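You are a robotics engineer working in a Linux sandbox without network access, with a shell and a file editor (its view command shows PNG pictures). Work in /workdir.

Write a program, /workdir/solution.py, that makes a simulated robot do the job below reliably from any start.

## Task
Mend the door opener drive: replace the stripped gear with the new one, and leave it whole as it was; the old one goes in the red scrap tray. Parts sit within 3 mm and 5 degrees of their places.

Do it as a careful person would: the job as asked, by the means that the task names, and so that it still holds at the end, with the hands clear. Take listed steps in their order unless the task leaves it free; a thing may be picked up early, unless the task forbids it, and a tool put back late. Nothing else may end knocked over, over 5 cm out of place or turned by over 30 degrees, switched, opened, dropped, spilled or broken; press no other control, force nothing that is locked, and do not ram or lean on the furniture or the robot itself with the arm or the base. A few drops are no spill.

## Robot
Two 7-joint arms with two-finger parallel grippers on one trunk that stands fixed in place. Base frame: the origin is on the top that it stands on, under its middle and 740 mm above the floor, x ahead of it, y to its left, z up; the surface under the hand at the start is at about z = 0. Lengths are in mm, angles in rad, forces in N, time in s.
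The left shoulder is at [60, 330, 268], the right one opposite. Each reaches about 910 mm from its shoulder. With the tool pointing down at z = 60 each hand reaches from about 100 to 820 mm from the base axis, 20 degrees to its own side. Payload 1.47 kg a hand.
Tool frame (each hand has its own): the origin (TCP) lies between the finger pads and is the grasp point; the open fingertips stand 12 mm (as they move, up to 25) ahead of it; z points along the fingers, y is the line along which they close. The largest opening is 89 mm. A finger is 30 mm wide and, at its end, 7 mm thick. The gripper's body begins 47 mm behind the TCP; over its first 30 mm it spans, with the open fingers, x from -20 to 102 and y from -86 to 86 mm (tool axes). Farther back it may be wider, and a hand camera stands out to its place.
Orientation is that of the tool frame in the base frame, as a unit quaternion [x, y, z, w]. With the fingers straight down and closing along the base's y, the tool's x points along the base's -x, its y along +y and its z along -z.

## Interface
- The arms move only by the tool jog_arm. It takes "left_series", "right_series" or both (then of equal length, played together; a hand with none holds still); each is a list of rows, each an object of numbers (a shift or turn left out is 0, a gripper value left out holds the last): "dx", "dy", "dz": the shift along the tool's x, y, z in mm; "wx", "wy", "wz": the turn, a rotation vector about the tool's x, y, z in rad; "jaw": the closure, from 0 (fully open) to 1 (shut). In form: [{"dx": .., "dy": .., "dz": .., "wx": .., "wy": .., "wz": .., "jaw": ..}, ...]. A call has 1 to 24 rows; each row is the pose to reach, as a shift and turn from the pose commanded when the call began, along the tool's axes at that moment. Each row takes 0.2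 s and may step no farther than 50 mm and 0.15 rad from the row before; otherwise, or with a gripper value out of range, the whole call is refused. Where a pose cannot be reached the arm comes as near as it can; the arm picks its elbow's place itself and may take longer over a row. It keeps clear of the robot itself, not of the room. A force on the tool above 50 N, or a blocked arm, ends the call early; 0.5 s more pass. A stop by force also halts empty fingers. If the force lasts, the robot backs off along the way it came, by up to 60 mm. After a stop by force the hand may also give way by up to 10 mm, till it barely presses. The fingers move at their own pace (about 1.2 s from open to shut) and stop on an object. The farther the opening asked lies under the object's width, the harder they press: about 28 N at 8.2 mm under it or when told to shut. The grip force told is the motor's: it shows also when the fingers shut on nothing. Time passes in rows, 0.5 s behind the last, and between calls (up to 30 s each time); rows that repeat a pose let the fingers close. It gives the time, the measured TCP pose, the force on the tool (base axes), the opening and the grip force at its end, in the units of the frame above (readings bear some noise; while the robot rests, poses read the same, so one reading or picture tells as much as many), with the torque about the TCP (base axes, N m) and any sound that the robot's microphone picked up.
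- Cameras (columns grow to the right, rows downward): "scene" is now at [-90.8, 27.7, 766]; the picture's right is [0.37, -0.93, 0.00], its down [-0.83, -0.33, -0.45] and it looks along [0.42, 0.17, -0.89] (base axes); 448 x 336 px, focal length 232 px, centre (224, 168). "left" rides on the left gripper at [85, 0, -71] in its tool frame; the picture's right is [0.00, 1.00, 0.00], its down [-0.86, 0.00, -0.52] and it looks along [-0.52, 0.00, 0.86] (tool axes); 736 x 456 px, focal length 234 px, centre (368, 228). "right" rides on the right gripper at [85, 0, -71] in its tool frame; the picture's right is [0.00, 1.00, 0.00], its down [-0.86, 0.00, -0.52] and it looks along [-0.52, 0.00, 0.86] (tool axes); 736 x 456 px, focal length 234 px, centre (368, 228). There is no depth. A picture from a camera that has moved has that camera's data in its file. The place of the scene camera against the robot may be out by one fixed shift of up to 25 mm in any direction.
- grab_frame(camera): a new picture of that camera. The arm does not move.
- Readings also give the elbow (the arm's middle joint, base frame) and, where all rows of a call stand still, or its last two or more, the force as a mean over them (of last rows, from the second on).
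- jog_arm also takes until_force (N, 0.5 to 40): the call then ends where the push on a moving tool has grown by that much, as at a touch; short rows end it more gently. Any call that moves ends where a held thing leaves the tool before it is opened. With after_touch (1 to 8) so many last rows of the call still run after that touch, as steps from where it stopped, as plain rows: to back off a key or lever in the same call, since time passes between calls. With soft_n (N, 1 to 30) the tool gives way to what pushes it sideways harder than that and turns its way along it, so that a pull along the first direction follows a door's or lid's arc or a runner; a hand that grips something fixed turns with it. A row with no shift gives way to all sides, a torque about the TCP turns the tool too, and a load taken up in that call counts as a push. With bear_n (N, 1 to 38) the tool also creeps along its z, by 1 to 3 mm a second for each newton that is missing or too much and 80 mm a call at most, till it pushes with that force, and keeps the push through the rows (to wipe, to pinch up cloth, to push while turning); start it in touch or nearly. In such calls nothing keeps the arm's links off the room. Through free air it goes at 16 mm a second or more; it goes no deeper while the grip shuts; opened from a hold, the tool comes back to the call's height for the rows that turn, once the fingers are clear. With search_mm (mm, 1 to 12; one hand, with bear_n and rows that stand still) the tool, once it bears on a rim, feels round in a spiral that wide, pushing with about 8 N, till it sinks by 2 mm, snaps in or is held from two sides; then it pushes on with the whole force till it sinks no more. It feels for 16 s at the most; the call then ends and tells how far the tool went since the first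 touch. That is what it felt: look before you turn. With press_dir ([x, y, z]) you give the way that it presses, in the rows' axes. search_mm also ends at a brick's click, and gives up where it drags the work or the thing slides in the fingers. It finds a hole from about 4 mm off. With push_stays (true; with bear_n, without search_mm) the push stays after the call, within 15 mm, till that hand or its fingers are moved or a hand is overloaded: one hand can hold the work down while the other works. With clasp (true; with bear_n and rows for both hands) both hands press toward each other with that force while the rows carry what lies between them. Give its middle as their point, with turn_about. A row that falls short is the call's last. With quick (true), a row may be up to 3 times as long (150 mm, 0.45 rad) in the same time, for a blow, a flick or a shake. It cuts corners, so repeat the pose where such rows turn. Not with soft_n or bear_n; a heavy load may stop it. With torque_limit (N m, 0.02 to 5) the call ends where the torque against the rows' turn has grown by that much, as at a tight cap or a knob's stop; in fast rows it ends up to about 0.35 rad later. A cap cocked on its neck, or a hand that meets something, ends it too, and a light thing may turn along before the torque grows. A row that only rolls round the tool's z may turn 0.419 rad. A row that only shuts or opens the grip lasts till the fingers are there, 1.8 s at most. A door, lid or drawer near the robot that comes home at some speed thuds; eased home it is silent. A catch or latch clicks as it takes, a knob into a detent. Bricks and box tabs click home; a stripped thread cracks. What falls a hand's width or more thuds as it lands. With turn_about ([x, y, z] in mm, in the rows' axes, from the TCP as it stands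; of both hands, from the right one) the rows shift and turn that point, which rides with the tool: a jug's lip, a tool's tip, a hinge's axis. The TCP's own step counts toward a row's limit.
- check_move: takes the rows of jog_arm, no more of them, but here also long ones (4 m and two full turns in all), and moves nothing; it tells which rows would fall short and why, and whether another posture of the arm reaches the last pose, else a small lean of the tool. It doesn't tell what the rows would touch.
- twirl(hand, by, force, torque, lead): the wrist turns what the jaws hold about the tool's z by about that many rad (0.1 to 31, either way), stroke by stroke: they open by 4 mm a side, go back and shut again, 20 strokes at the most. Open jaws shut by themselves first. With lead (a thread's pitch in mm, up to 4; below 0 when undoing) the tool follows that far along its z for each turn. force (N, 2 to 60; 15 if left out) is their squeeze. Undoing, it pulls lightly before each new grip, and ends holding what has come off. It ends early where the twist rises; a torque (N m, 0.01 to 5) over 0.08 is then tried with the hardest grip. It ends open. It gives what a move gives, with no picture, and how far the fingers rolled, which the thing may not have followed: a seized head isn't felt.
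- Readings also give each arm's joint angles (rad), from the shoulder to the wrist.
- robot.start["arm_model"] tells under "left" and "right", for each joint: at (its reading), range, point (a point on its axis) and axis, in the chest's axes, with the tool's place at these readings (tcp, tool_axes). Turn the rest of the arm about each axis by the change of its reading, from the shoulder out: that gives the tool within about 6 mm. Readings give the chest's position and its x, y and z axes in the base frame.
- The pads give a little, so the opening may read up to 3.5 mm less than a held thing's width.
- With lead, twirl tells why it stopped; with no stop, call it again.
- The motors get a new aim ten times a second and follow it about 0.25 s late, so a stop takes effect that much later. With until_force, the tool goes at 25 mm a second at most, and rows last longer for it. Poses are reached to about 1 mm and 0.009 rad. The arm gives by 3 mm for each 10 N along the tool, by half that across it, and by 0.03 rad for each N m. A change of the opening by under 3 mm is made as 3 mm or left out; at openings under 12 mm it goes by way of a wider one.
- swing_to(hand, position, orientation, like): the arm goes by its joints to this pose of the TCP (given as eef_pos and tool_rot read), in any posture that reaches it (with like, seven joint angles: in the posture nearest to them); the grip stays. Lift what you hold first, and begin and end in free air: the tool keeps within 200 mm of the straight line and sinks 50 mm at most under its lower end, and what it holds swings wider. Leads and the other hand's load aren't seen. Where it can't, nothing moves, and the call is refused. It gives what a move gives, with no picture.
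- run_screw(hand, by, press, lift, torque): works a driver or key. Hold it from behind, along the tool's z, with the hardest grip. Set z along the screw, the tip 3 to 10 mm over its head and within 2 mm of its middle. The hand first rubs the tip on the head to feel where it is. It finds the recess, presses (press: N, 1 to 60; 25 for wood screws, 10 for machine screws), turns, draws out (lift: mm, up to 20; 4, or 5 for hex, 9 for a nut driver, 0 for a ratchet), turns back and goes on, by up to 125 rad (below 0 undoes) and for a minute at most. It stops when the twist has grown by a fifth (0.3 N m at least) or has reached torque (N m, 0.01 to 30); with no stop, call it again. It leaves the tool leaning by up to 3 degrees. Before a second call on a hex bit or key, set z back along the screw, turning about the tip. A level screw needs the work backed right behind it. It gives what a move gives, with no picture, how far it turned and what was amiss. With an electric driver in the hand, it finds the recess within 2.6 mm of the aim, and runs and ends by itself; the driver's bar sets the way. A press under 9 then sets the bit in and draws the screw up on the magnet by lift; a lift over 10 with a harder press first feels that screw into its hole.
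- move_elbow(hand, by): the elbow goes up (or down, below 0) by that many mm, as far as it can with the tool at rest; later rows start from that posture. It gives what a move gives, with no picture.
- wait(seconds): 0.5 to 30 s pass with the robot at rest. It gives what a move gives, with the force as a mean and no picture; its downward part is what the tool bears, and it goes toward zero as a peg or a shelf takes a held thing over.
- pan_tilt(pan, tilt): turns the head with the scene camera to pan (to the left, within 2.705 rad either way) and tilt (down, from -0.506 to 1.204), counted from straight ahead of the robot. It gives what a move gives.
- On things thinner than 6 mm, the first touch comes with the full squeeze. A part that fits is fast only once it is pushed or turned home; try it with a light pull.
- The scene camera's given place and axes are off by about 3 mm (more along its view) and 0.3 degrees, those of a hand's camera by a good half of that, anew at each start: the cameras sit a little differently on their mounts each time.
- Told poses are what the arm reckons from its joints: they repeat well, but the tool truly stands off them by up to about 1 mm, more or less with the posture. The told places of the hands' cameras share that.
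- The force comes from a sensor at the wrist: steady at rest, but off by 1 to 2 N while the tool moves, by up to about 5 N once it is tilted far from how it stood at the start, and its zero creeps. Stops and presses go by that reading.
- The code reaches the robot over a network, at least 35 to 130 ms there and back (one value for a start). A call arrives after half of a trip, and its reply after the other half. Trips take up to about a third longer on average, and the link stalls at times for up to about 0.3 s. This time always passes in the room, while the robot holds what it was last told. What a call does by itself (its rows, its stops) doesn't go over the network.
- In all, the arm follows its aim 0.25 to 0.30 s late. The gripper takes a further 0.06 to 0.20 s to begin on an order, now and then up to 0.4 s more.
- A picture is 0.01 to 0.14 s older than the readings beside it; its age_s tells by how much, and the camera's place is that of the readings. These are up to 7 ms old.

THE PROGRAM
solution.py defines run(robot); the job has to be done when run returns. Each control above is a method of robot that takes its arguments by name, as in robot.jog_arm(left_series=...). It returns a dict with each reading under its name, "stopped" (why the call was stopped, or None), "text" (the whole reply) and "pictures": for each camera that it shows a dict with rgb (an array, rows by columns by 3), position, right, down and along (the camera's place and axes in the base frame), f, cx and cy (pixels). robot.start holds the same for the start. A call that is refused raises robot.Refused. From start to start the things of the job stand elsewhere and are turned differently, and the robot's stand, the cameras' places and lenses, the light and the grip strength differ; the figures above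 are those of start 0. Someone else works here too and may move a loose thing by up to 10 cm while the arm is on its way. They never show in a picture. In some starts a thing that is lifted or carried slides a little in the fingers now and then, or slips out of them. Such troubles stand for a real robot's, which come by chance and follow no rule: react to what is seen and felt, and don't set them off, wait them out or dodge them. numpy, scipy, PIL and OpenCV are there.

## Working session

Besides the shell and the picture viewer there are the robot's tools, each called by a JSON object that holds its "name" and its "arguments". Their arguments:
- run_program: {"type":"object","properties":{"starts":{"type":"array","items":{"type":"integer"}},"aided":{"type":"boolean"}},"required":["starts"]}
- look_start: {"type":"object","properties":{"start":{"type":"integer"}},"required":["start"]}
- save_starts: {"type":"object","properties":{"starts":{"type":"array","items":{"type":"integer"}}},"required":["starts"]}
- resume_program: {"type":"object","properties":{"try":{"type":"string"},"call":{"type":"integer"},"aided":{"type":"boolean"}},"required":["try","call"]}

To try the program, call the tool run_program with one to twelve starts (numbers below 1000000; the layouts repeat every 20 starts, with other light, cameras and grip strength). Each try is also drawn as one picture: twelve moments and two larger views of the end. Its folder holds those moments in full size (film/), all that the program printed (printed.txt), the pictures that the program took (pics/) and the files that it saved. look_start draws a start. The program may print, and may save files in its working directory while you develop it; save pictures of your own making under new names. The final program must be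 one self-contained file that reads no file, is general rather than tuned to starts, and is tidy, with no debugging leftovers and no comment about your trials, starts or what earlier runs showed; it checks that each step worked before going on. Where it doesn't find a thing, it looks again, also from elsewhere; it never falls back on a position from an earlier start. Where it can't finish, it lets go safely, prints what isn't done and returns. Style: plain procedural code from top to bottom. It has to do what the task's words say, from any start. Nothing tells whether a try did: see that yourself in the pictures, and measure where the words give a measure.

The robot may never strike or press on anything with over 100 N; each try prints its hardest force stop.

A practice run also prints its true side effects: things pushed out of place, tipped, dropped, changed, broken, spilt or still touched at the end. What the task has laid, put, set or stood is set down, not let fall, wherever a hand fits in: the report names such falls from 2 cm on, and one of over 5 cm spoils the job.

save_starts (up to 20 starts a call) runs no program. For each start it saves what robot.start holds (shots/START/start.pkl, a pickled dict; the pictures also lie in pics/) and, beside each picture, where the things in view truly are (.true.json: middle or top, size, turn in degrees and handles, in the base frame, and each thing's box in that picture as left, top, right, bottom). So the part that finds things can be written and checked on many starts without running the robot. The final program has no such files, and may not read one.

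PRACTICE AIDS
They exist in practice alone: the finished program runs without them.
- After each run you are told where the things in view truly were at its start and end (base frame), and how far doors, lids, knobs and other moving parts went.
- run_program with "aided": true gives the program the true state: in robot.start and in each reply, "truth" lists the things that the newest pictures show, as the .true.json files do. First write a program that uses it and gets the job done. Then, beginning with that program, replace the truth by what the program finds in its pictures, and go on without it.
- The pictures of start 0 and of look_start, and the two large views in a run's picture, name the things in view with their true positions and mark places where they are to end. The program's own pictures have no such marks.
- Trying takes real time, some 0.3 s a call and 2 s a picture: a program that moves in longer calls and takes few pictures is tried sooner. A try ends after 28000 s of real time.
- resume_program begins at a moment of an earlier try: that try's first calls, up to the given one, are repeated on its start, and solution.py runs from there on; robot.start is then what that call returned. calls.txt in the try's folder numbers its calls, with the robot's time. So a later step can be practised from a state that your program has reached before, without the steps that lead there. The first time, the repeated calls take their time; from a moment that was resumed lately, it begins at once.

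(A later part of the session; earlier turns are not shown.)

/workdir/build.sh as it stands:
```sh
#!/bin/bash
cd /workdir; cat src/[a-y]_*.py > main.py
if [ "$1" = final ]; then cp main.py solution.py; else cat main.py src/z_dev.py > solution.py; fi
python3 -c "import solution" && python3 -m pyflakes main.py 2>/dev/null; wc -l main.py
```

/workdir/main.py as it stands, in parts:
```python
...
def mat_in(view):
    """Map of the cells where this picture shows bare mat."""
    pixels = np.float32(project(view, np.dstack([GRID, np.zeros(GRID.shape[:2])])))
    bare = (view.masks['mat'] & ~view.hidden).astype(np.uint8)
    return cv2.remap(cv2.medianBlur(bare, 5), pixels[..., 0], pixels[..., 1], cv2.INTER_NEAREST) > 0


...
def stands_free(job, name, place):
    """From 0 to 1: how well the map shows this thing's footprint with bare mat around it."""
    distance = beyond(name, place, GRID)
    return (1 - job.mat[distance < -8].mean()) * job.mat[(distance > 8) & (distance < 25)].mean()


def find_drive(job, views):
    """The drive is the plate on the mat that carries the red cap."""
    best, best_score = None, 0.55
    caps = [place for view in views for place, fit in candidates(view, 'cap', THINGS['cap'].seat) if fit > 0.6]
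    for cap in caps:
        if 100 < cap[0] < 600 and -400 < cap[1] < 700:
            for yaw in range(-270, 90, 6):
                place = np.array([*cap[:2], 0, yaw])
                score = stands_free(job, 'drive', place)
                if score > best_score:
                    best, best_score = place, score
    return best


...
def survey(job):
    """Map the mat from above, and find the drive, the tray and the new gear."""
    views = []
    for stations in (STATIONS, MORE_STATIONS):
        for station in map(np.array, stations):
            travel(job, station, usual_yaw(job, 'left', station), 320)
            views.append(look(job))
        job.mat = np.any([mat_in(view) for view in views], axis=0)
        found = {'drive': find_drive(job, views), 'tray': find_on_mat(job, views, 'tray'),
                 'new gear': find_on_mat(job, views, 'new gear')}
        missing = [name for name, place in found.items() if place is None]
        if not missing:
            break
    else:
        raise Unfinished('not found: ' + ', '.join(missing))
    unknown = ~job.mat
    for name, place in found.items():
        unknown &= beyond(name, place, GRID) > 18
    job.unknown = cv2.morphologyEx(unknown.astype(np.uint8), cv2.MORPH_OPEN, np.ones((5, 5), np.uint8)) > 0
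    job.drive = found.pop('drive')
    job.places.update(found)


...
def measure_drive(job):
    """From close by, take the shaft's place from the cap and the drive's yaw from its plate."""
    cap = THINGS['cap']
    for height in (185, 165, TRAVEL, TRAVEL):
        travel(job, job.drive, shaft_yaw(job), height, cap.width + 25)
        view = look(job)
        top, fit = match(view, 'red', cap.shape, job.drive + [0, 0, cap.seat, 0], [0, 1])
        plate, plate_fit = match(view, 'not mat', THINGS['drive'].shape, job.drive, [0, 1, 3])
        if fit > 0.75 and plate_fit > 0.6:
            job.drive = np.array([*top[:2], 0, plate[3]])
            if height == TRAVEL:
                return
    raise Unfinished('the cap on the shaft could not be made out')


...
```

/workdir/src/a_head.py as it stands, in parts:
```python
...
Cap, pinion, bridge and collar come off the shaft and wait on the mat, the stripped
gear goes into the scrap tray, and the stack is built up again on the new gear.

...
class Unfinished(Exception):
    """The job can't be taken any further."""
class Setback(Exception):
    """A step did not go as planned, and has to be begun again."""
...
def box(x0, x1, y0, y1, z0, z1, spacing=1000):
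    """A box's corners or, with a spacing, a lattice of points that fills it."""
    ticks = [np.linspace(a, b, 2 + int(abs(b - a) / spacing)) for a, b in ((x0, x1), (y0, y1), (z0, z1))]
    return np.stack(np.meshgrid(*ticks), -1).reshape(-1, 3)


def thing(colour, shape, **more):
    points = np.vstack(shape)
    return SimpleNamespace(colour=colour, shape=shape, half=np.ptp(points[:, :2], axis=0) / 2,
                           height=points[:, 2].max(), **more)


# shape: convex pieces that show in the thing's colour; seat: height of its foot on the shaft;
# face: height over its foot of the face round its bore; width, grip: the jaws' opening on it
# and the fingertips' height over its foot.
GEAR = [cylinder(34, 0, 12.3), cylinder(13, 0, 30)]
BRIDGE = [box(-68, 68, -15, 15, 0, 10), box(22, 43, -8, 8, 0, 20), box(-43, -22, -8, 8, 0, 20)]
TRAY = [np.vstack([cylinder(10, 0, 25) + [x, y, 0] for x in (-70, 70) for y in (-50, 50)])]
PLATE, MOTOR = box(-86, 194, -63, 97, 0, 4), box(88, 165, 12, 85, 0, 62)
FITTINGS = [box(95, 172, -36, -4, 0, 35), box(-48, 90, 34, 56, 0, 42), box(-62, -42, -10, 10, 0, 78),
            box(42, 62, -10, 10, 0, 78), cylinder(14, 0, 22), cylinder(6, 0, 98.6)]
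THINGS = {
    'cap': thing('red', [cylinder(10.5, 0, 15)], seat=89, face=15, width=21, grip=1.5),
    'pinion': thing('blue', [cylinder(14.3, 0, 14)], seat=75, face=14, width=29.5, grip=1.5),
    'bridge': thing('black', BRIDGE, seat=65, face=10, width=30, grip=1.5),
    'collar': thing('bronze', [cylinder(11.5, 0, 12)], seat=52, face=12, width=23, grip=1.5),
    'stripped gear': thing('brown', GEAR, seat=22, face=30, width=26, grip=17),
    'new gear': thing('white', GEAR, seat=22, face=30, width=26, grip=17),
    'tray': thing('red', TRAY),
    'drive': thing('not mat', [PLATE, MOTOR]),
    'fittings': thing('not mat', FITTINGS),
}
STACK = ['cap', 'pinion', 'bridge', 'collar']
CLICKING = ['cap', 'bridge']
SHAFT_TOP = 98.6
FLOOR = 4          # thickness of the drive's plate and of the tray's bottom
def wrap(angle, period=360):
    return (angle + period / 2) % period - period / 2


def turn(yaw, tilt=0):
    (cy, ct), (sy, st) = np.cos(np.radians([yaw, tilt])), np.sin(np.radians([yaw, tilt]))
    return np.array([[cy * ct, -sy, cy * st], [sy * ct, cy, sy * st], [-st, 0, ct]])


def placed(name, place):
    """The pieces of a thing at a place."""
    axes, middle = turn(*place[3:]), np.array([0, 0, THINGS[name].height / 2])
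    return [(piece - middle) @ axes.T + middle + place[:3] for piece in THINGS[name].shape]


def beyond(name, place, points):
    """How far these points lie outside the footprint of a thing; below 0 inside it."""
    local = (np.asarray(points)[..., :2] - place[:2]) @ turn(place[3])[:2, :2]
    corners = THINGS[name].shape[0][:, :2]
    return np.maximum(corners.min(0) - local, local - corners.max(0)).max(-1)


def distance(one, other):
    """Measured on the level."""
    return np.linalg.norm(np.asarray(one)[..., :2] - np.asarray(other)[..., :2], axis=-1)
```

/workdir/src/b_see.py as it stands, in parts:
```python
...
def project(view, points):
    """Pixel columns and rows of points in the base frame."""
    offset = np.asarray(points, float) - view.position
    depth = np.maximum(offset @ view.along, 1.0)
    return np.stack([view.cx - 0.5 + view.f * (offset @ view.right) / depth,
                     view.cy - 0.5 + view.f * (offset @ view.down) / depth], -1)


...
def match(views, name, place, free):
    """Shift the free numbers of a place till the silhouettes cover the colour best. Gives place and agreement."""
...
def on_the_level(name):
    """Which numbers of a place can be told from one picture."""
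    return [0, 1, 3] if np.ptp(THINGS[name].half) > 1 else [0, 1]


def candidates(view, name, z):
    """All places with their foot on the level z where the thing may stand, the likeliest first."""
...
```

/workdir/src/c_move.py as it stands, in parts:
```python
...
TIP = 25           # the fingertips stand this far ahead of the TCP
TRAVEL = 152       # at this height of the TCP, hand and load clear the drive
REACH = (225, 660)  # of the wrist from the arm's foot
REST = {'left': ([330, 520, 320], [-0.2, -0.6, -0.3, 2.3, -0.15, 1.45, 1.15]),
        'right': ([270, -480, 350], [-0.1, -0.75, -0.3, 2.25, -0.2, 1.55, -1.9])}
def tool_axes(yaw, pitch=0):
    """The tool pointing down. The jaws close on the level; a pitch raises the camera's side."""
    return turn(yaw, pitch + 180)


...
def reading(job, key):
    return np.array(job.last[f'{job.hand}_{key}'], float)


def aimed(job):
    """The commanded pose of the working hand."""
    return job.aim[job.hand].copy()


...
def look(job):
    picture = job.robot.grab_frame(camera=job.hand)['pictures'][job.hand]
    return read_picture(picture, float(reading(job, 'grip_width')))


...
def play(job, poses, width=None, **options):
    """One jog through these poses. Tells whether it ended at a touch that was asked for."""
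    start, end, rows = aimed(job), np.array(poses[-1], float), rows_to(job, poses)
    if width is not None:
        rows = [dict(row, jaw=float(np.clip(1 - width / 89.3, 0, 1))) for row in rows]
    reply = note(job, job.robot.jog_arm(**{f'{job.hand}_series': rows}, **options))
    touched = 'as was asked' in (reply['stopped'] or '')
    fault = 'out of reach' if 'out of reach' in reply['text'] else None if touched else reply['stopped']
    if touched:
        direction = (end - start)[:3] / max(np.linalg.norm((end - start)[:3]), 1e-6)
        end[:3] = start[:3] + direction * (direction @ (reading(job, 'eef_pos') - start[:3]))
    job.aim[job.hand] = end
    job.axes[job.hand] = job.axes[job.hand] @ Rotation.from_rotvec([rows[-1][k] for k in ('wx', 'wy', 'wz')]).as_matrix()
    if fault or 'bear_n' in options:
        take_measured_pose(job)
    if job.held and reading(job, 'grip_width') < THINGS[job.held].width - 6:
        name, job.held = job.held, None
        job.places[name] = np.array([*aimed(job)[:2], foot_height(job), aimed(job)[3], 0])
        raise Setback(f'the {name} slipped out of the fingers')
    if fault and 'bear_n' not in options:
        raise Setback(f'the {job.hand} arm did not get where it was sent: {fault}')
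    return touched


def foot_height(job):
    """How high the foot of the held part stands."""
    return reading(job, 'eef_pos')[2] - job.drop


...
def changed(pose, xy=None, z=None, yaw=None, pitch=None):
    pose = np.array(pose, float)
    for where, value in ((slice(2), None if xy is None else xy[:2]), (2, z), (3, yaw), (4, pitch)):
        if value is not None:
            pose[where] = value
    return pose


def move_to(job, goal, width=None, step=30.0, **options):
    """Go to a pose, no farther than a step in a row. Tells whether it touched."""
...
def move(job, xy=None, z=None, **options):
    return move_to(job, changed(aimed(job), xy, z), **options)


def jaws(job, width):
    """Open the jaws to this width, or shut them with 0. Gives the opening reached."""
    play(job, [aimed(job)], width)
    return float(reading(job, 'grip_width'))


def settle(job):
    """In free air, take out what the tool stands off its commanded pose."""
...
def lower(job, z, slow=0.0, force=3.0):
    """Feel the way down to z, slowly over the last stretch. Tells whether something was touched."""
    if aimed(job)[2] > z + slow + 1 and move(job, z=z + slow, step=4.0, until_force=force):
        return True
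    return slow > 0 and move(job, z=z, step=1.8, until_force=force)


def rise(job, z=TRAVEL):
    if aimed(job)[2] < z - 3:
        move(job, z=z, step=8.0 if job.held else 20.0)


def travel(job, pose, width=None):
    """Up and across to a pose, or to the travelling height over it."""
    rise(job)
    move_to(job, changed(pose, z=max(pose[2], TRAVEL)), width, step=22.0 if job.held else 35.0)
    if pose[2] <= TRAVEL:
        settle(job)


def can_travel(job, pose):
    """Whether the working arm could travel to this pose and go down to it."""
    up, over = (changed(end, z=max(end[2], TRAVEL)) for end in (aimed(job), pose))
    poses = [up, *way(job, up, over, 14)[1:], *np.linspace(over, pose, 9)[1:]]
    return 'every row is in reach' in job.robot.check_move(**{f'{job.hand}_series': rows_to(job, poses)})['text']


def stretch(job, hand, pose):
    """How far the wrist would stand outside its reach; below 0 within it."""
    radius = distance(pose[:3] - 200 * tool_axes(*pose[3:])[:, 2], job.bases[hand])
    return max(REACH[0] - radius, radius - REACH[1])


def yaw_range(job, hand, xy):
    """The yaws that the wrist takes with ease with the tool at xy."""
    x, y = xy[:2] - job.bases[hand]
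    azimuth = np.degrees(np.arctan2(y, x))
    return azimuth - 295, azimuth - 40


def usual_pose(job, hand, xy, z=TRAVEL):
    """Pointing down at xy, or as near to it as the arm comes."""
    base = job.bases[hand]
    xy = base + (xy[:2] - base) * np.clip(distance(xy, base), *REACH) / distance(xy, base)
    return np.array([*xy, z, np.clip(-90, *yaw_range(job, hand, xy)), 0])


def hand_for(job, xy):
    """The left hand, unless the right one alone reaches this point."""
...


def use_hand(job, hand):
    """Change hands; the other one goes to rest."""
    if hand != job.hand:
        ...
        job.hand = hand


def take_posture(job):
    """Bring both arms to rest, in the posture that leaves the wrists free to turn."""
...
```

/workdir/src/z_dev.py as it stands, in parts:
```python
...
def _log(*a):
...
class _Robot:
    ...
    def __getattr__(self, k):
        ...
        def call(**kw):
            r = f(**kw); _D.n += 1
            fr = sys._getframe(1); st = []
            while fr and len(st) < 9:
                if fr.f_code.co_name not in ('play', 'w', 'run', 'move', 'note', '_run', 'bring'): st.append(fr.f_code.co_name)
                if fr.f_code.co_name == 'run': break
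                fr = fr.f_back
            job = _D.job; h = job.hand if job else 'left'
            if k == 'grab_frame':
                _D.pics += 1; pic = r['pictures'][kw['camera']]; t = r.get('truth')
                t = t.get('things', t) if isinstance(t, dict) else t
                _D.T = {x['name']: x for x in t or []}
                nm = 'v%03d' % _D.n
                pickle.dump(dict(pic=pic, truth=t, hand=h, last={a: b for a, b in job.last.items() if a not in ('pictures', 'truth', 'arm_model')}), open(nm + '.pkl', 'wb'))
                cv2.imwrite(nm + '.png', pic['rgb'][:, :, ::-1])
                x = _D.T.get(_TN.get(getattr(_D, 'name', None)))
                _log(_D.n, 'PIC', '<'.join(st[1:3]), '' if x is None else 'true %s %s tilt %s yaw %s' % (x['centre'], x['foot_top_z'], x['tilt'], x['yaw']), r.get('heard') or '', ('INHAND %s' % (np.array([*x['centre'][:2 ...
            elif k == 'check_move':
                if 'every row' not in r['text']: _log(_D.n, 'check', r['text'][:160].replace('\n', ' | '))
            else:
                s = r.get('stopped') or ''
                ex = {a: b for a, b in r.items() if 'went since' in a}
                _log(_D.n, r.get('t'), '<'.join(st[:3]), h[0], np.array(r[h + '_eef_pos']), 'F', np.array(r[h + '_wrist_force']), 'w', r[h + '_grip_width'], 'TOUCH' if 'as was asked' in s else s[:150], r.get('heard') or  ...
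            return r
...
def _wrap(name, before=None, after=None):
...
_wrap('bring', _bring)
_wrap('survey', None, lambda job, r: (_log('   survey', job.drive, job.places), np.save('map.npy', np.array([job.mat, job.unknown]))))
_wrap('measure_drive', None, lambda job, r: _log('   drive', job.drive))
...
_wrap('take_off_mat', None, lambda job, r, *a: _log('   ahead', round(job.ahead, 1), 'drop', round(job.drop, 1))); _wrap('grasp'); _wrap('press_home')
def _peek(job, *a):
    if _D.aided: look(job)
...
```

```bash
cd /workdir && python3 - <<'EOF'
s=open('src/a_head.py').read()
s=s.replace('''def beyond(name''','''def lowest(name, place):
    return np.vstack(placed(name, place))[:, 2].min()


def beyond(name''')
open('src/a_head.py','w').write(s)
s=open('src/c_move.py').read()
s=s.replace('''    if job.held and reading(job, 'grip_width') < THINGS[job.held].width - 6:
        name, job.held = job.held, None
        job.places[name] = np.array([*aimed(job)[:2], foot_height(job), aimed(job)[3], 0])
        raise''','''    if job.held and reading(job, 'grip_width') < job.width - 6:
        name = job.held
        job.places[name], job.held = held_place(job), None
        raise''')
s=s.replace('''def foot_height(job):
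    """How high the foot of the held part stands."""
    return reading(job, 'eef_pos')[2] - job.drop
''','''def held_place(job, pose=None):
    """Where the held part is, or would be with the hand at a given pose."""
    if pose is None:
        pose = np.array([*reading(job, 'eef_pos'), *aimed(job)[3:]])
    middle = pose[:3] + tool_axes(*pose[3:]) @ job.offset
    return np.array([*middle - [0, 0, THINGS[job.held].height / 2], pose[3], pose[4] - job.slant])
''')
open('src/c_move.py','w').write(s)
EOF
cat > src/d_map.py <<'EOF'


# ---------------------------------------------------------------- what lies where

CELL = 2.5
GRID = np.stack(np.meshgrid(np.arange(0, 760, CELL), np.arange(-650, 950, CELL), indexing='ij'), -1)
LEVELS = np.r_[-1000, 0:40:2, 40:120:8, 120:300:30]
STATIONS = np.array([(330, 500), (330, 280), (310, 60), (280, -160)])
MORE_STATIONS = np.array([(380, -60), (400, 170), (400, 400), (250, 620)])


def cells(points):
    """The map's rows and columns of these points."""
    index = np.round((np.asarray(points)[..., :2] - GRID[0, 0]) / CELL).astype(int)
    return np.clip(index[..., 0], 0, GRID.shape[0] - 1), np.clip(index[..., 1], 0, GRID.shape[1] - 1)


def mat_in(view):
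    """Map of the cells where this picture shows bare mat."""
    pixels = np.float32(project(view, np.dstack([GRID, np.zeros(GRID.shape[:2])])))
    bare = (view.masks['mat'] & ~view.hidden).astype(np.uint8)
    return cv2.remap(cv2.medianBlur(bare, 5), pixels[..., 0], pixels[..., 1], cv2.INTER_NEAREST) > 0


def stands_free(job, name, place):
    """From 0 to 1: how well the map shows this thing's footprint with bare mat around it."""
    outside, mat = beyond(name, place, GRID[::2, ::2]), job.mat[::2, ::2]
    return (1 - mat[outside < -8].mean()) * mat[(outside > 8) & (outside < 25)].mean()


def find_drive(job, views):
    """The drive is the plate on the mat that carries the red cap."""
    caps = [place for view in views for place, fit in candidates(view, 'cap', THINGS['cap'].seat)
            if fit > 0.6 and 100 < place[0] < 600 and -400 < place[1] < 700]
    places = [np.array([*cap[:2], 0, yaw, 0]) for cap in caps for yaw in range(-270, 90, 6)]
    scores = [stands_free(job, 'drive', place) for place in places]
    return places[np.argmax(scores)] if max(scores, default=0) > 0.55 else None


def find_on_mat(job, views, name):
    found = [(fit, place) for view in views for place, fit in candidates(view, name, 0)
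             if fit > 0.72 and 80 < place[0] < 700 and -560 < place[1] < 860 and stands_free(job, name, place) > 0.4]
    return max(found, key=lambda entry: entry[0])[1] if found else None


def survey(job):
    """Map the mat from above, and find the drive, the tray and the new gear."""
    views = []
    for stations in (STATIONS, MORE_STATIONS):
        for station in stations:
            travel(job, usual_pose(job, 'left', station, 320))
            views.append(look(job))
        job.mat = np.any([mat_in(view) for view in views], axis=0)
        job.places = {'drive': find_drive(job, views), 'tray': find_on_mat(job, views, 'tray'),
                      'new gear': find_on_mat(job, views, 'new gear')}
        missing = [name for name, place in job.places.items() if place is None]
        if not missing:
            break
    else:
        raise Unfinished('not found: ' + ', '.join(missing))
    other = ~job.mat
    for name, place in job.places.items():
        other &= beyond(name, place, GRID) > 18
    other = cv2.morphologyEx(other.astype(np.uint8), cv2.MORPH_OPEN, np.ones((9, 9), np.uint8))
    # Other things count as the taller the broader they are.
    job.others = other * (90 + 1.4 * CELL * cv2.distanceTransform(other, cv2.DIST_L2, 3))


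def seat_of(job, name):
    return changed(job.places['drive'], z=THINGS[name].seat)


def shaft_pose(job, z=TRAVEL):
    """The left hand over the shaft, its jaws closing across the bridge."""
    drive = job.places['drive']
    low, high = yaw_range(job, 'left', drive)
    yaw = low + (drive[3] - low) % 360
    return changed(drive, z=z, yaw=yaw if yaw <= high + 20 else yaw - 180)


def measure_drive(job):
    """From close by, take the shaft's place from the cap and the drive's yaw from its plate."""
    for height in (185, 165, TRAVEL, TRAVEL):
        travel(job, shaft_pose(job, height), 46)
        view = look(job)
        cap, cap_fit = match([view], 'cap', seat_of(job, 'cap'), [0, 1])
        plate, plate_fit = match([view], 'drive', job.places['drive'], [0, 1, 3])
        if cap_fit > 0.75 and plate_fit > 0.6:
            job.places['drive'] = changed(plate, cap)
            if height == TRAVEL:
                return
    raise Unfinished('the cap on the shaft could not be made out')


def room_without(job, left_out):
    """For each of the LEVELS, a map of the distance to what stands higher than it."""
    places = {**job.places, 'fittings': job.places['drive'], **{name: seat_of(job, name) for name in job.on_shaft}}
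    heights = job.others.copy()
    for name, place in places.items():
        for piece in placed(name, place) if name != left_out else []:
            footprint = cv2.convexHull(np.int32(np.stack(cells(piece)[::-1], -1)))
            heights = np.maximum(heights, cv2.fillConvexPoly(np.zeros_like(heights), footprint, piece[:, 2].max()))
    return np.array([CELL * cv2.distanceTransform(np.uint8(heights <= level), cv2.DIST_L2, 3) for level in LEVELS])


def hand_shape(width):
    """Points that fill the hand with its jaws so far open, in tool axes."""
    inner = width / 2
    finger = np.vstack([box(-15, 15, inner, inner + 8, 5, TIP, 6), box(-17, 17, inner, inner + 22, -17, 5, 8)])
    return np.vstack([finger, finger * [1, -1, 1], box(-20, 20, -70, 70, -43, -17, 14),
                      box(-25, 115, -88, 88, -77, -45, 18), box(-50, 120, -60, 60, -230, -77, 30)])


def clearance(room, pose, shape):
    """The least gap on the level between a shape that rides with the tool and the things around."""
    points = shape @ tool_axes(*pose[3:]).T + pose[:3]
    return room[(np.searchsorted(LEVELS, points[:, 2], 'right') - 1, *cells(points))].min()
EOF
cat > src/e_find.py <<'EOF'


# ---------------------------------------------------------------- finding a part again

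def look_again(job, name, allowed):
    """Check that a loose thing still lies at its place, and correct the place."""
    old = job.places[name]
    place, fit = match([look(job)], name, old, on_the_level(name))
    if fit < 0.45 or distance(place, old) > allowed:
        raise Setback(f'the {name} is no longer where it was')
    if fit > 0.7:
        job.places[name] = place


def views_around(job, name, near):
    """Pictures of a point from three sides, from as low as the hand safely goes."""
    room, shape, views = room_without(job, name), hand_shape(30), []
    yaws = yaw_range(job, job.hand, near)[1] - np.array([15, 105, 195])
    for yaw in yaws if abs(yaws[0] - aimed(job)[3]) < abs(yaws[-1] - aimed(job)[3]) else yaws[::-1]:
        over = changed(usual_pose(job, job.hand, near[:2] + 30 * tool_axes(yaw)[:2, 0]), yaw=yaw)
        heights = (TRAVEL + 40, 240) if beyond('drive', job.places['drive'], near) < 0 else (90, TRAVEL, 240)
        poses = [pose for pose in (changed(over, z=z) for z in heights) if clearance(room, pose, shape) > 10]
        if poses and can_travel(job, poses[0]):
            travel(job, poses[0], 30)
            lower(job, poses[0][2])
            views.append(look(job))
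    return views


def examine(job, name, near):
    """The place of a part that may lie in any way, or None if it is not about there."""
    views = views_around(job, name, near)
    job.views = views
    if len(views) < 2:
        return None
    best, fit = max((match(views, name, changed(near, z=z), on_the_level(name)) for z in (0, FLOOR)), key=lambda entry: entry[1])
    return best if fit > 0.7 else None


def search(job, name):
    """Look for a loose thing, first about its last place, then all over the mat."""
    last, tried = job.places[name], []
    stations = sorted([*STATIONS, *MORE_STATIONS], key=lambda xy: distance(xy, last))
    for xy, z in [(last, TRAVEL + 50), *((xy, 320) for xy in stations)]:
        if not job.held:
            use_hand(job, hand_for(job, xy))
        travel(job, usual_pose(job, job.hand, xy, z))
        found = [(place, fit) for place, fit in candidates(look(job), name, 0)
                 if fit > (0.72 if name == 'tray' else 0.35) and all(distance(place, other) > 40 for other in tried)]
        for place, _ in sorted(found, key=lambda entry: job.others[cells(entry[0])] > 0)[:2]:
            tried.append(place)
            if name != 'tray':
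                use_hand(job, hand_for(job, place))
                place = examine(job, name, place)
            if place is not None:
                job.places[name] = place
                return
    raise Unfinished(f'the {name} could not be found')
EOF
rm src/e_job.py
cat > src/f_job.py <<'EOF'


# ---------------------------------------------------------------- handling the parts

PITCHES = (-25, 0, 20, 40, 55)     # the hand's body stays clear of the mat between the first and the last
SLACK = 18                         # the jaws open so much wider than the part


def hold_on(name, place, yaw, pitch):
    """The pose at which the fingers hold a part, the jaws' opening on it, and the hand's pitch against it."""
    item = THINGS[name]
    tilt = place[4] if abs(wrap(yaw - place[3])) < 90 else -place[4]
    width, point, slope = item.width, np.array([*place[:2], lowest(name, place) + item.grip]), 0
    if item.height > 15:
        width, height, slope = (width, item.grip, tilt) if abs(tilt) < 60 else (2 * item.half[1] + 3, 12, 0)
        point = place[:3] + [0, 0, item.height / 2] + turn(yaw, tilt)[:, 2] * (height - item.height / 2)
    sine = np.sin(np.radians(pitch - slope))
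    tip = point + turn(yaw, slope) @ [-13 * sine, 0, 15 * abs(sine)]
    slant = wrap(pitch - tilt, 180 if name in ('collar', 'pinion') else 360)
    return np.array([*tip - TIP * tool_axes(yaw, pitch)[:, 2], yaw, pitch]), width, slant


def righting(slant):
    """The pitch that brings a part held at this slant the nearest to upright."""
    return float(np.clip(slant, PITCHES[0], PITCHES[-1]))


def choose_hold(job, name, favoured):
    """Take the hand and choose the hold that get at a loose part best."""
    place, room = job.places[name], room_without(job, name)
    fixed = name == 'bridge' or abs(wrap(place[4], 180)) > 5
    options = []
    for hand in REST:
        low, high = yaw_range(job, hand, place)
        usual = usual_pose(job, hand, place)[3]
        for yaw in place[3] + np.arange(-720, 721, 180 if fixed else 15):
            for pitch in PITCHES if low - 20 <= yaw <= high + 25 else []:
                pose, width, slant = hold = hold_on(name, place, yaw, pitch)
                if stretch(job, hand, pose) < 15:
                    gap = clearance(room, pose, hand_shape(width + SLACK))
                    merit = (min(gap, 12) - 40 * (gap == 0) - 0.03 * abs(yaw - usual) - 0.25 * abs(pitch)
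                             - 0.6 * abs(slant - righting(slant)) - 0.2 * max(0, stretch(job, hand, pose) + 20)
                             - 12 * (hand != favoured) - 0.01 * abs(wrap(yaw - place[3])))
                    options.append((merit, hand, hold))
    for _, hand, hold in sorted(options, key=lambda entry: -entry[0])[:60]:
        use_hand(job, hand)
        if can_travel(job, hold[0]):
            return hold
    raise Unfinished(f'the {name} lies where no hand can get at it')


def grasp(job, name, place, hold):
    """Go down on a part that lies below the hand, and shut the jaws on it."""
    pose, width, slant = hold
    settle(job)
    if lower(job, pose[2], slow=6, force=4.0) and reading(job, 'eef_pos')[2] > pose[2] + 3.5:
        raise Setback(f'the fingers met something on the way down to the {name}')
    if abs(jaws(job, 0) - width) > 3:
        raise Setback(f'the jaws did not close on the {name}')
    job.held, job.width, job.slant = name, width, slant
    job.offset = tool_axes(*pose[3:]).T @ (place[:3] + [0, 0, THINGS[name].height / 2] - reading(job, 'eef_pos'))
    job.offset[1] = 0


def let_go(job):
    job.held = None
    jaws(job, min(job.width + SLACK, 89))


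def take_off_shaft(job, name):
    """Grip the top part of the stack without straining the shaft, and draw it off."""
    use_hand(job, 'left')
    travel(job, shaft_pose(job), THINGS[name].width + SLACK)
    unloaded, seat = reading(job, 'wrist_force'), seat_of(job, name)
    job.places[name] = seat
    grasp(job, name, seat, hold_on(name, seat, aimed(job)[3], 0))
    across = tool_axes(aimed(job)[3])[:, 1]
    for _ in range(3):
        strain = (reading(job, 'wrist_force') - unloaded) @ across
        if abs(strain) < 3.5:
            break
        move(job, aimed(job)[:3] + across * strain / 7)
    job.places['drive'][:2] += across[:2] * ((reading(job, 'eef_pos') - seat[:3]) @ across)
    job.on_shaft.remove(name)
    if name in CLICKING:
        move(job, z=aimed(job)[2] + 16, step=2.0)
    rise(job)


def pick_up(job, name, favoured):
    """Close in on a loose part while it is seen to lie still, check how it sits in the fingers, and lift it."""
    hold = choose_hold(job, name, favoured)
    travel(job, hold[0], min(hold[1] + SLACK, 89))
    for height, allowed in ((TRAVEL, 20), (hold[0][2] + 28, 8)):
        if lower(job, height):
            raise Setback(f'the fingers met something on the way down to the {name}')
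        look_again(job, name, allowed)
        yaw, pitch = aimed(job)[3:]
        hold = hold_on(name, job.places[name], yaw + wrap(job.places[name][3] - yaw, 180) * (name == 'bridge'), pitch)
        move_to(job, changed(hold[0], z=aimed(job)[2]))
    grasp(job, name, job.places[name], hold)
    if job.slant == 0 == pitch:
        seen, fit = match([look(job)], name, held_place(job), [0, 1])
        if fit > 0.7:
            job.offset[0] = (seen[:3] - reading(job, 'eef_pos')) @ tool_axes(yaw)[:, 0]
        if abs(job.offset[0]) > 5:
            let_go(job)
            raise Setback(f'the {name} sits badly in the fingers')
    rise(job)


def resting_pose(job, xy, level, yaw):
    """The pose at which the held part, as upright as it gets, or else a finger meets this level at xy."""
    pose = np.array([0, 0, 0, yaw, righting(job.slant)], float)
    place = held_place(job, pose)
    axes = tool_axes(*pose[3:])
    finger = TIP * axes[2, 2] - 15 * abs(axes[2, 0])
    return changed(pose, xy[:2] - place[:2], level - min(lowest(job.held, place), finger))


def set_down(job, pose):
    """Lower the held part till it stands, and let it go. Tells whether it got there."""
    name = job.held
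    travel(job, pose)
    if not lower(job, pose[2] - 6, slow=16) or reading(job, 'eef_pos')[2] > pose[2] + 10:
        rise(job)
        return False
    place = held_place(job, pose)
    job.places[name] = changed(place, held_place(job), z=max(0, round(place[2])))
    let_go(job)
    rise(job)
    if abs(place[4]) > 5:
        search(job, name)
    return True


def put_on_mat(job, hands):
    """Set the held part down on a roomy spot near by that these hands reach."""
    name, start = job.held, aimed(job)
    room = room_without(job, name)
    part = (np.vstack(placed(name, held_place(job, start))) - start[:3]) @ tool_axes(*start[3:])
    shape = np.vstack([hand_shape(job.width + SLACK), part + [0, 0, -2], (part + job.offset) / 2])
    spots = GRID[::6, ::6][((room[1] > 15) & job.mat & (GRID[..., 0] >= 165))[::6, ::6]]
    for hand in hands:
        radius = distance(spots, job.bases[hand])
        spots = spots[(radius > REACH[0] + 25) & (radius < REACH[1] - 25)]
    options = []
    for xy in spots[np.argsort(distance(spots, start))[:400]]:
        low, high = yaw_range(job, job.hand, xy)
        usual = usual_pose(job, job.hand, xy)[3]
        cluttered = (room[1][cells(np.linspace(start[:2], xy, 20))] < 15).mean()
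        for yaw in usual + np.arange(-180, 181, 45) if job.slant else [usual]:
            pose = resting_pose(job, xy, 0, yaw)
            if low <= yaw <= high and stretch(job, job.hand, pose) < 0:
                gap = clearance(room, pose + [0, 0, 1, 0, 0], shape)
                options.append((min(gap, 40) - (0.07 + 0.1 * cluttered) * distance(xy, start) - 0.03 * abs(yaw - usual), gap, pose))
    tried = []
    for _, gap, pose in sorted(options, key=lambda entry: -entry[0]):
        if gap > 5 and len(tried) < 12 and all(distance(pose, other) > 45 for other in tried):
            tried.append(pose)
            if can_travel(job, pose) and set_down(job, pose):
                return
    raise Unfinished(f'there is no room on the mat for the {name}')


def put_in_tray(job):
    """Look that the tray is still there, and set the held part down in its middle."""
    for _ in range(3):
        pose = usual_pose(job, job.hand, job.places['tray'])
        if distance(pose, job.places['tray']) > 10:
            break
        travel(job, usual_pose(job, job.hand, pose[:2] - 70 * tool_axes(pose[3])[:2, 0]))
        seen, fit = match([look(job)], 'tray', job.places['tray'], [0, 1, 3])
        if fit < 0.72 or distance(seen, job.places['tray']) > 15:
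            search(job, 'tray')
            continue
        job.places['tray'], name = seen, job.held
        pose = resting_pose(job, seen, FLOOR, pose[3])
        if can_travel(job, pose) and set_down(job, pose):
            return look_again(job, name, 20)
    put_on_mat(job, {job.hand, hand_for(job, job.places['tray'])})


def put_on_shaft(job):
    """Feel the held part onto the shaft, slide it down to its seat and let it go."""
    name, seat = job.held, THINGS[job.held].seat
    pose = resting_pose(job, job.places['drive'], seat, shaft_pose(job)[3])
    travel(job, pose)
    unloaded, job.sounds, reached = reading(job, 'wrist_force'), '', np.inf
    for attempt in range(6):
        lower(job, pose[2] - 3, slow=SHAFT_TOP + 10 - seat, force=6.0 if attempt else 3.0)
        foot = held_place(job)[2]
        if foot > min(SHAFT_TOP - 2.5, max(reached - 1, seat + 6)):
            play(job, [aimed(job)] * 3, bear_n=8, search_mm=5)
        elif foot > seat + 2.5:
            move(job, aimed(job)[:2] + (reading(job, 'wrist_force') - unloaded)[:2] / 7)
        reached = held_place(job)[2]
        if reached < seat + (6 if attempt else 2.5):
            job.places[name] = seat_of(job, name)
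            job.on_shaft.append(name)
            let_go(job)
            return
    raise Setback(f'the {name} would not go down the shaft')


def press_home(job, name):
    """Press on the top part of the stack with the fingertips. Tells whether it sits on its seat."""
    width, level = 0 if name == 'cap' else 17, THINGS[name].seat + THINGS[name].face + TIP
    clear = SHAFT_TOP + TIP + 14
    rise(job, clear)
    if distance(aimed(job), job.places['drive']) > 10:
        travel(job, shaft_pose(job))
    move_to(job, shaft_pose(job, clear), width)
    jaws(job, width)
    settle(job)
    unloaded = reading(job, 'wrist_force')
    touched = lower(job, level - 5, slow=14)
    first = aimed(job)
    for _ in range(18 if touched and first[2] < level + 8 else 0):
        force = reading(job, 'wrist_force') - unloaded
        if force[2] > 42 or ('snap' in job.sounds if name in CLICKING else force[2] > 6):
            break
        move(job, aimed(job)[:2] + force[:2] / 7, aimed(job)[2] - 1.8)
    home = touched and abs(reading(job, 'eef_pos')[2] - level) < 2.5 and (name not in CLICKING or 'snap' in job.sounds)
    move(job, first, first[2] + 2, step=4.0)
    rise(job)
    return home


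# ---------------------------------------------------------------- the job

def recover(job, name):
    """After a setback: put the part down if it is still held, or else find it again."""
    if job.held:
        rise(job)
        return put_on_mat(job, {job.hand, 'left'})
    jaws(job, min(max(reading(job, 'grip_width'), THINGS[name].width) + 8, 89))
    rise(job)
    last = job.places[name]
    if name in job.on_shaft:
        job.on_shaft.remove(name)
    elif distance(last, job.places['drive']) < 8 and last[2] < SHAFT_TOP - 2:
        return job.on_shaft.append(name)
    search(job, name)


def bring(job, name, goal):
    """Take a part from wherever it is to the 'mat', the 'tray' or the 'shaft'."""
    upset = False
    for _ in range(16):
        try:
            if upset:
                recover(job, name)
                upset = False
            hand = hand_for(job, job.places['tray']) if goal == 'tray' else 'left'
            if name in job.on_shaft:
                if goal == 'shaft' and press_home(job, name):
                    return
                take_off_shaft(job, name)
            else:
                place = job.places[name]
                if goal == 'mat' and place[2] < 2 and place[4] == 0 and beyond('drive', job.places['drive'], place) > 30:
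                    return
                if goal == 'tray' and beyond('tray', job.places['tray'], place) < -38 and job.released == name:
                    return
                pick_up(job, name, hand)
            if goal == 'mat' or job.hand != hand or job.slant != 0:
                put_on_mat(job, {job.hand, hand})
            elif goal == 'tray':
                put_in_tray(job)
                job.released = name
            else:
                put_on_shaft(job)
        except Setback as setback:
            print(setback)
            upset = True
    raise Unfinished(f'the {name} could not be brought to the {goal}')


def withdraw(job):
    """Set down what is still held, and take the hand clear."""
    for _ in range(3):
        try:
            if job.held:
                lower(job, TIP)
                let_go(job)
            return rise(job, 260)
        except (Setback, job.robot.Refused) as reason:
            print(reason)


def run(robot):
    start = robot.start
    job = SimpleNamespace(robot=robot, last=start, sounds='', hand='left', held=None, released=None, axes={},
                          aim={hand: np.zeros(5) for hand in REST}, on_shaft=STACK + ['stripped gear'])
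    job.bases = {hand: np.add(start['arm_model'][hand]['point'][0], start['chest position'])[:2] for hand in REST}
    steps = [(name, 'mat') for name in STACK] + [('stripped gear', 'tray')]
    steps += [(name, 'shaft') for name in ['new gear'] + STACK[::-1]]
    try:
        take_posture(job)
        survey(job)
        measure_drive(job)
        while steps:
            bring(job, *steps[0])
            steps.pop(0)
        print('The drive is mended, and the stripped gear lies in the tray.')
    except (Unfinished, Setback, robot.Refused) as reason:
        print(f'Stopped: {reason}. Not done:', ', '.join(f'{name} to the {goal}' for name, goal in steps))
    withdraw(job)
EOF
python3 - <<'EOF'
s=open('/workdir/src/z_dev.py').read()
s=s.replace("('play', 'w', 'run', 'move', 'note', '_run', 'bring')","('play', 'w', 'run', 'move', 'move_to', '<genexpr>', 'note', '_run', 'bring')")
s=s.replace("('INHAND %s' % (np.array([*x['centre'][:2], x['foot_top_z'][0] + job.drop]) - reading(job, 'eef_pos')))","('INHAND %s' % (np.array(x['centre']) - held_place(job)[:3] - [0, 0, THINGS[job.held].height / 2]))")
i=s.index("_wrap('survey'"); j=s.index("def _peek")
s=s[:i]+'''_wrap('survey', None, lambda job, r: (_log('   survey', job.places), np.save('map.npy', np.array([job.mat, job.others]).astype(np.float16))))
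_wrap('measure_drive', None, lambda job, r: _log('   drive', job.places['drive']))
_wrap('look_again', None, lambda job, r, name, a: _log('   seen', name, job.places[name]))
_wrap('examine', lambda job, name, near: _log('   examine', name, near), lambda job, r, *a: _log('   examined', r))
_wrap('set_down', lambda job, pose: _log('   spot', pose, 'slant', job.slant))
_wrap('choose_hold', None, lambda job, r, *a: _log('   hold', job.hand, r))
_wrap('pick_up', None, lambda job, r, *a: _log('   offset', job.offset)); _wrap('grasp'); _wrap('put_on_shaft'); _wrap('search')
_wrap('press_home', None, lambda job, r, *a: _log('   home', r))
'''+s[j:]
open('/workdir/src/z_dev.py','w').write(s)
EOF
./build.sh
```

```text
925 main.py
```

```bash
cd /workdir && python3 - <<'EOF'
def sub(f,a,b,n=1):
    s=open(f).read(); assert s.count(a)>=1,(f,a); open(f,'w').write(s.replace(a,b) if n==0 else s.replace(a,b,n))
A='src/a_head.py'
sub(A,'''def thing(colour, shape, **more):
    points = np.vstack(shape)
    return SimpleNamespace(colour=colour, shape=shape, half=np.ptp(points[:, :2], axis=0) / 2,
                           height=points[:, 2].max(), **more)''','''def thing(colour, shape, bulk=None, **more):
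    points = np.vstack(shape)
    return SimpleNamespace(colour=colour, shape=shape, bulk=bulk or shape, half=np.ptp(points[:, :2], axis=0) / 2,
                           height=points[:, 2].max(), **more)''')
sub(A,'''# shape: convex pieces that show in the thing's colour; seat: height of its foot on the shaft;
# face: height over its foot of the face round its bore; width, grip: the jaws' opening on it
# and the fingertips' height over its foot.''','''# shape: convex pieces that show in the thing's colour; bulk: those that the hand must keep off;
# seat: height of its foot on the shaft; face: height over its foot of the face round its bore;
# width, grip: the jaws' opening on it and the fingertips' height over its foot.''')
sub(A,"BRIDGE = [box(-68, 68, -15, 15, 0, 10),","BRIDGE = [box(-68, 68, -15, 15, 0, 10, 16),")
sub(A,"PLATE, MOTOR =","""WALLS = [box(-80, 80, -60, 60, 0, 4), box(-80, -77, -60, 60, 0, 25), box(77, 80, -60, 60, 0, 25),
         box(-80, 80, -60, -57, 0, 25), box(-80, 80, 57, 60, 0, 25)]
PLATE, MOTOR =""")
sub(A,"""    'tray': thing('red', TRAY),
    'drive': thing('not mat', [PLATE, MOTOR]),
    'fittings': thing('not mat', FITTINGS),
""","""    'tray': thing('red', TRAY, WALLS),
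    'drive': thing('not mat', [PLATE, MOTOR], [PLATE, MOTOR, *FITTINGS]),
""")
sub(A,'''def placed(name, place):''','''def placed(name, place, pieces=None):''')
sub(A,"for piece in THINGS[name].shape]","for piece in pieces or THINGS[name].shape]")
D='src/d_map.py'
sub(D,"{**job.places, 'fittings': job.places['drive'], **{","{**job.places, **{")
sub(D,"for piece in placed(name, place) if name","for piece in placed(name, place, THINGS[name].bulk) if name")
E='src/e_find.py'
sub(E,'''        heights = (TRAVEL + 40, 240) if beyond('drive', job.places['drive'], near) < 0 else (90, TRAVEL, 240)
        poses = [pose for pose in (changed(over, z=z) for z in heights) if clearance(room, pose, shape) > 10]''','''        poses = [pose for pose in (changed(over, z=z) for z in (90, TRAVEL, 240)) if clearance(room, pose, shape) > 15]''')
F='src/f_job.py'
sub(F,"part + [0, 0, -2], (part + job.offset) / 2])","part])")
sub(F,"pose + [0, 0, 1, 0, 0]","changed(pose, z=pose[2] + 1)")
sub(F,'''set the held part down in its middle."""''','''set the held part down in its middle. Tells whether it lies there."""''')
sub(F,'''            return look_again(job, name, 20)
    put_on_mat(job, {job.hand, hand_for(job, job.places['tray'])})
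''','''            look_again(job, name, 20)
            return True
    put_on_mat(job, {job.hand, hand_for(job, job.places['tray'])})
    return False
''')
sub(F,'''                if goal == 'tray' and beyond('tray', job.places['tray'], place) < -38 and job.released == name:
                    return
''','')
sub(F,'''            elif goal == 'tray':
                put_in_tray(job)
                job.released = name
            else:
                put_on_shaft(job)
''','''            elif goal == 'shaft':
                put_on_shaft(job)
            elif put_in_tray(job):
                return
''')
sub(F," released=None,","")
EOF
./build.sh; cat > tmp/sum.sh <<'EOF'
#!/bin/bash
# summary of a run's logs
for d in /workdir/runs/$1_start*; do echo "## $(basename $d) $(grep -c . $d/log.txt) lines, t=$(grep -E '^[0-9]+ [0-9.]+ ' $d/log.txt | tail -1 | cut -d' ' -f2)"; grep -E "^!!|Traceback|Error|home False|examined" $d/log.txt | cut -c1-200; done
EOF
chmod +x tmp/sum.sh
```

```text
924 main.py
```

{"name": "run_program", "arguments": {"starts": [44,45,51,55,58,59], "aided": true}}

```text
start 44: the program ran to its end; ended at 416 s after 274 calls; force stops 0; side effects: none; picture: runs/014_start44/film.png
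truly, at the start (base frame, mm): new gear middle [181.0, 217.0, 15.0], turned 52.0 degrees; blue limit pinion middle [330.0, 150.0, 82.0], turned -90.0 degrees; bearing bridge middle [330.0, 150.0, 75.0], turned -90.0 degrees; red shaft cap middle [330.0, 150.0, 97.0], turned -90.0 degrees; stripped gear middle [330.0, 150.0, 37.0], turned -90.0 degrees; scrap tray top [343.0, -215.0, 4.0], turned -111.0 degrees; leaflet middle [548.0, 83.0, 133.0], turned -90.0 degrees; red scrap tray middle [343.0, -215.0, 13.0], turned -111.0 degrees
truly, at the end (base frame, mm): new gear middle [330.0, 150.0, 37.0], turned 21.0 degrees; blue limit pinion middle [330.0, 150.0, 82.0], turned -91.0 degrees; bearing bridge middle [330.0, 150.0, 75.0], turned -90.0 degrees; red shaft cap middle [330.0, 150.0, 97.0], turned -90.0 degrees; stripped gear middle [348.0, -204.0, 19.0], turned -102.0 degrees; scrap tray top [343.0, -215.0, 4.0], turned -111.0 degrees; leaflet middle [548.0, 83.0, 133.0], turned -90.0 degrees; red scrap tray middle [343.0, -215.0, 13.0], turned -111.0 degrees
The drive is mended, and the stripped gear lies in the tray.

start 45: the program ran to its end; ended at 452 s after 284 calls; force stops 0; side effects: none; picture: runs/014_start45/film.png
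truly, at the start (base frame, mm): new gear middle [351.0, 359.0, 15.0], turned -125.0 degrees; blue limit pinion middle [330.0, 50.0, 82.0], turned -90.0 degrees; bearing bridge middle [330.0, 50.0, 75.0], turned -90.0 degrees; red shaft cap middle [330.0, 50.0, 97.0], turned -90.0 degrees; stripped gear middle [330.0, 50.0, 37.0], turned -90.0 degrees; scrap tray top [335.0, -312.0, 4.0], turned -56.0 degrees; leaflet middle [536.0, 170.0, 133.0], turned -87.0 degrees; red scrap tray middle [335.0, -312.0, 13.0], turned -56.0 degrees
truly, at the end (base frame, mm): new gear middle [330.0, 50.0, 37.0], turned -165.0 degrees; blue limit pinion middle [330.0, 50.0, 82.0], turned -90.0 degrees; bearing bridge middle [330.0, 50.0, 75.0], turned -90.0 degrees; red shaft cap middle [330.0, 50.0, 97.0], turned -90.0 degrees; stripped gear middle [335.0, -313.0, 19.0], turned -104.0 degrees; scrap tray top [335.0, -312.0, 4.0], turned -56.0 degrees; leaflet middle [536.0, 170.0, 133.0], turned -87.0 degrees; red scrap tray middle [335.0, -312.0, 13.0], turned -56.0 degrees
The drive is mended, and the stripped gear lies in the tray.

start 51: the program ran to its end; ended at 484 s after 301 calls; force stops 0; side effects: none; picture: runs/014_start51/film.png
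truly, at the start (base frame, mm): new gear middle [287.0, 279.0, 15.0], turned 67.0 degrees; blue limit pinion middle [330.0, 50.0, 82.0], turned -90.0 degrees; bearing bridge middle [330.0, 50.0, 75.0], turned -90.0 degrees; red shaft cap middle [330.0, 50.0, 97.0], turned -90.0 degrees; stripped gear middle [330.0, 50.0, 37.0], turned -90.0 degrees; scrap tray top [235.0, -246.0, 4.0], turned -102.0 degrees; leaflet middle [607.0, 45.0, 133.0], turned -88.0 degrees; red scrap tray middle [235.0, -246.0, 13.0], turned -102.0 degrees
truly, at the end (base frame, mm): new gear middle [330.0, 50.0, 37.0], turned 54.0 degrees; blue limit pinion middle [330.0, 50.0, 82.0], turned -90.0 degrees; bearing bridge middle [330.0, 50.0, 75.0], turned -90.0 degrees; red shaft cap middle [330.0, 50.0, 97.0], turned -90.0 degrees; stripped gear middle [236.0, -244.0, 19.0], turned -113.0 degrees; scrap tray top [235.0, -246.0, 4.0], turned -102.0 degrees; leaflet middle [607.0, 45.0, 133.0], turned -88.0 degrees; red scrap tray middle [235.0, -246.0, 13.0], turned -102.0 degrees
@104 the new gear is no longer where it was
The drive is mended, and the stripped gear lies in the tray.

start 55: the program ran to its end; ended at 624 s after 440 calls; force stops 0; side effects: none; picture: runs/014_start55/film.png
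truly, at the start (base frame, mm): new gear middle [469.0, 255.0, 15.0], turned -111.0 degrees; blue limit pinion middle [380.0, 0.0, 82.0], turned -90.0 degrees; bearing bridge middle [380.0, 0.0, 75.0], turned -90.0 degrees; red shaft cap middle [380.0, 0.0, 97.0], turned -90.0 degrees; stripped gear middle [380.0, 0.0, 37.0], turned -90.0 degrees; scrap tray top [261.0, -323.0, 4.0], turned -71.0 degrees; red scrap tray middle [261.0, -323.0, 13.0], turned -71.0 degrees; leaflet middle [654.0, 72.0, 133.0], turned -93.0 degrees
truly, at the end (base frame, mm): new gear middle [469.0, 255.0, 15.0], turned -111.0 degrees; bronze thrust collar middle [241.0, 115.0, 6.0], turned -90.0 degrees; blue limit pinion middle [375.0, 145.0, 7.0], turned -90.0 degrees; bearing bridge middle [216.0, -96.0, 10.0], turned -111.0 degrees; red shaft cap middle [225.0, 40.0, 8.0], turned -91.0 degrees; stripped gear middle [312.0, 294.0, 15.0], turned -76.0 degrees; scrap tray top [261.0, -323.0, 4.0], turned -71.0 degrees; red scrap tray middle [261.0, -323.0, 13.0], turned -71.0 degrees; leaflet middle [654.0, 72.0, 133.0], turned -93.0 degrees; ear defenders middle [650.0, 550.0, 41.0], turned -70.0 degrees
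@59 the bridge slipped out of the fingers
@169 the stripped gear slipped out of the fingers
@196 the stripped gear is no longer where it was
@438 the stripped gear slipped out of the fingers
@438 Stopped: the stripped gear could not be brought to the tray. Not done: stripped gear to the tray, new gear to the shaft, collar to the shaft, bridge to the shaft, pinion to the shaft, cap to the shaft

start 58: the program ran to its end; ended at 396 s after 255 calls; force stops 0; side effects: none; picture: runs/014_start58/film.png
truly, at the start (base frame, mm): new gear middle [214.0, 49.0, 15.0], turned 126.0 degrees; blue limit pinion middle [330.0, 150.0, 82.0], turned -90.0 degrees; bearing bridge middle [330.0, 150.0, 75.0], turned -90.0 degrees; red shaft cap middle [330.0, 150.0, 97.0], turned -90.0 degrees; stripped gear middle [330.0, 150.0, 37.0], turned -90.0 degrees; scrap tray top [333.0, -171.0, 4.0], turned -55.0 degrees; leaflet middle [559.0, 222.0, 133.0], turned -81.0 degrees; red scrap tray middle [333.0, -171.0, 13.0], turned -55.0 degrees
truly, at the end (base frame, mm): new gear middle [330.0, 150.0, 37.0], turned 124.0 degrees; blue limit pinion middle [330.0, 150.0, 82.0], turned -90.0 degrees; bearing bridge middle [330.0, 150.0, 75.0], turned -90.0 degrees; red shaft cap middle [330.0, 150.0, 97.0], turned -90.0 degrees; stripped gear middle [332.0, -173.0, 19.0], turned -95.0 degrees; scrap tray top [333.0, -171.0, 4.0], turned -55.0 degrees; leaflet middle [559.0, 222.0, 133.0], turned -81.0 degrees; red scrap tray middle [333.0, -171.0, 13.0], turned -55.0 degrees
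The drive is mended, and the stripped gear lies in the tray.

start 59: the program ran to its end; ended at 468 s after 294 calls; force stops 0; side effects: none; picture: runs/014_start59/film.png
truly, at the start (base frame, mm): new gear middle [213.0, 244.0, 15.0], turned 102.0 degrees; blue limit pinion middle [380.0, 100.0, 82.0], turned -90.0 degrees; bearing bridge middle [380.0, 100.0, 75.0], turned -90.0 degrees; red shaft cap middle [380.0, 100.0, 97.0], turned -90.0 degrees; stripped gear middle [380.0, 100.0, 37.0], turned -90.0 degrees; scrap tray top [273.0, -198.0, 4.0], turned -99.0 degrees; leaflet middle [649.0, 159.0, 133.0], turned -93.0 degrees; red scrap tray middle [273.0, -198.0, 13.0], turned -99.0 degrees
truly, at the end (base frame, mm): new gear middle [380.0, 100.0, 37.0], turned 73.0 degrees; blue limit pinion middle [380.0, 100.0, 82.0], turned -90.0 degrees; bearing bridge middle [380.0, 100.0, 75.0], turned -90.0 degrees; red shaft cap middle [380.0, 100.0, 97.0], turned -89.0 degrees; stripped gear middle [276.0, -197.0, 19.0], turned -108.0 degrees; scrap tray top [273.0, -198.0, 4.0], turned -99.0 degrees; leaflet middle [649.0, 159.0, 133.0], turned -93.0 degrees; red scrap tray middle [273.0, -198.0, 13.0], turned -99.0 degrees
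The drive is mended, and the stripped gear lies in the tray.
```

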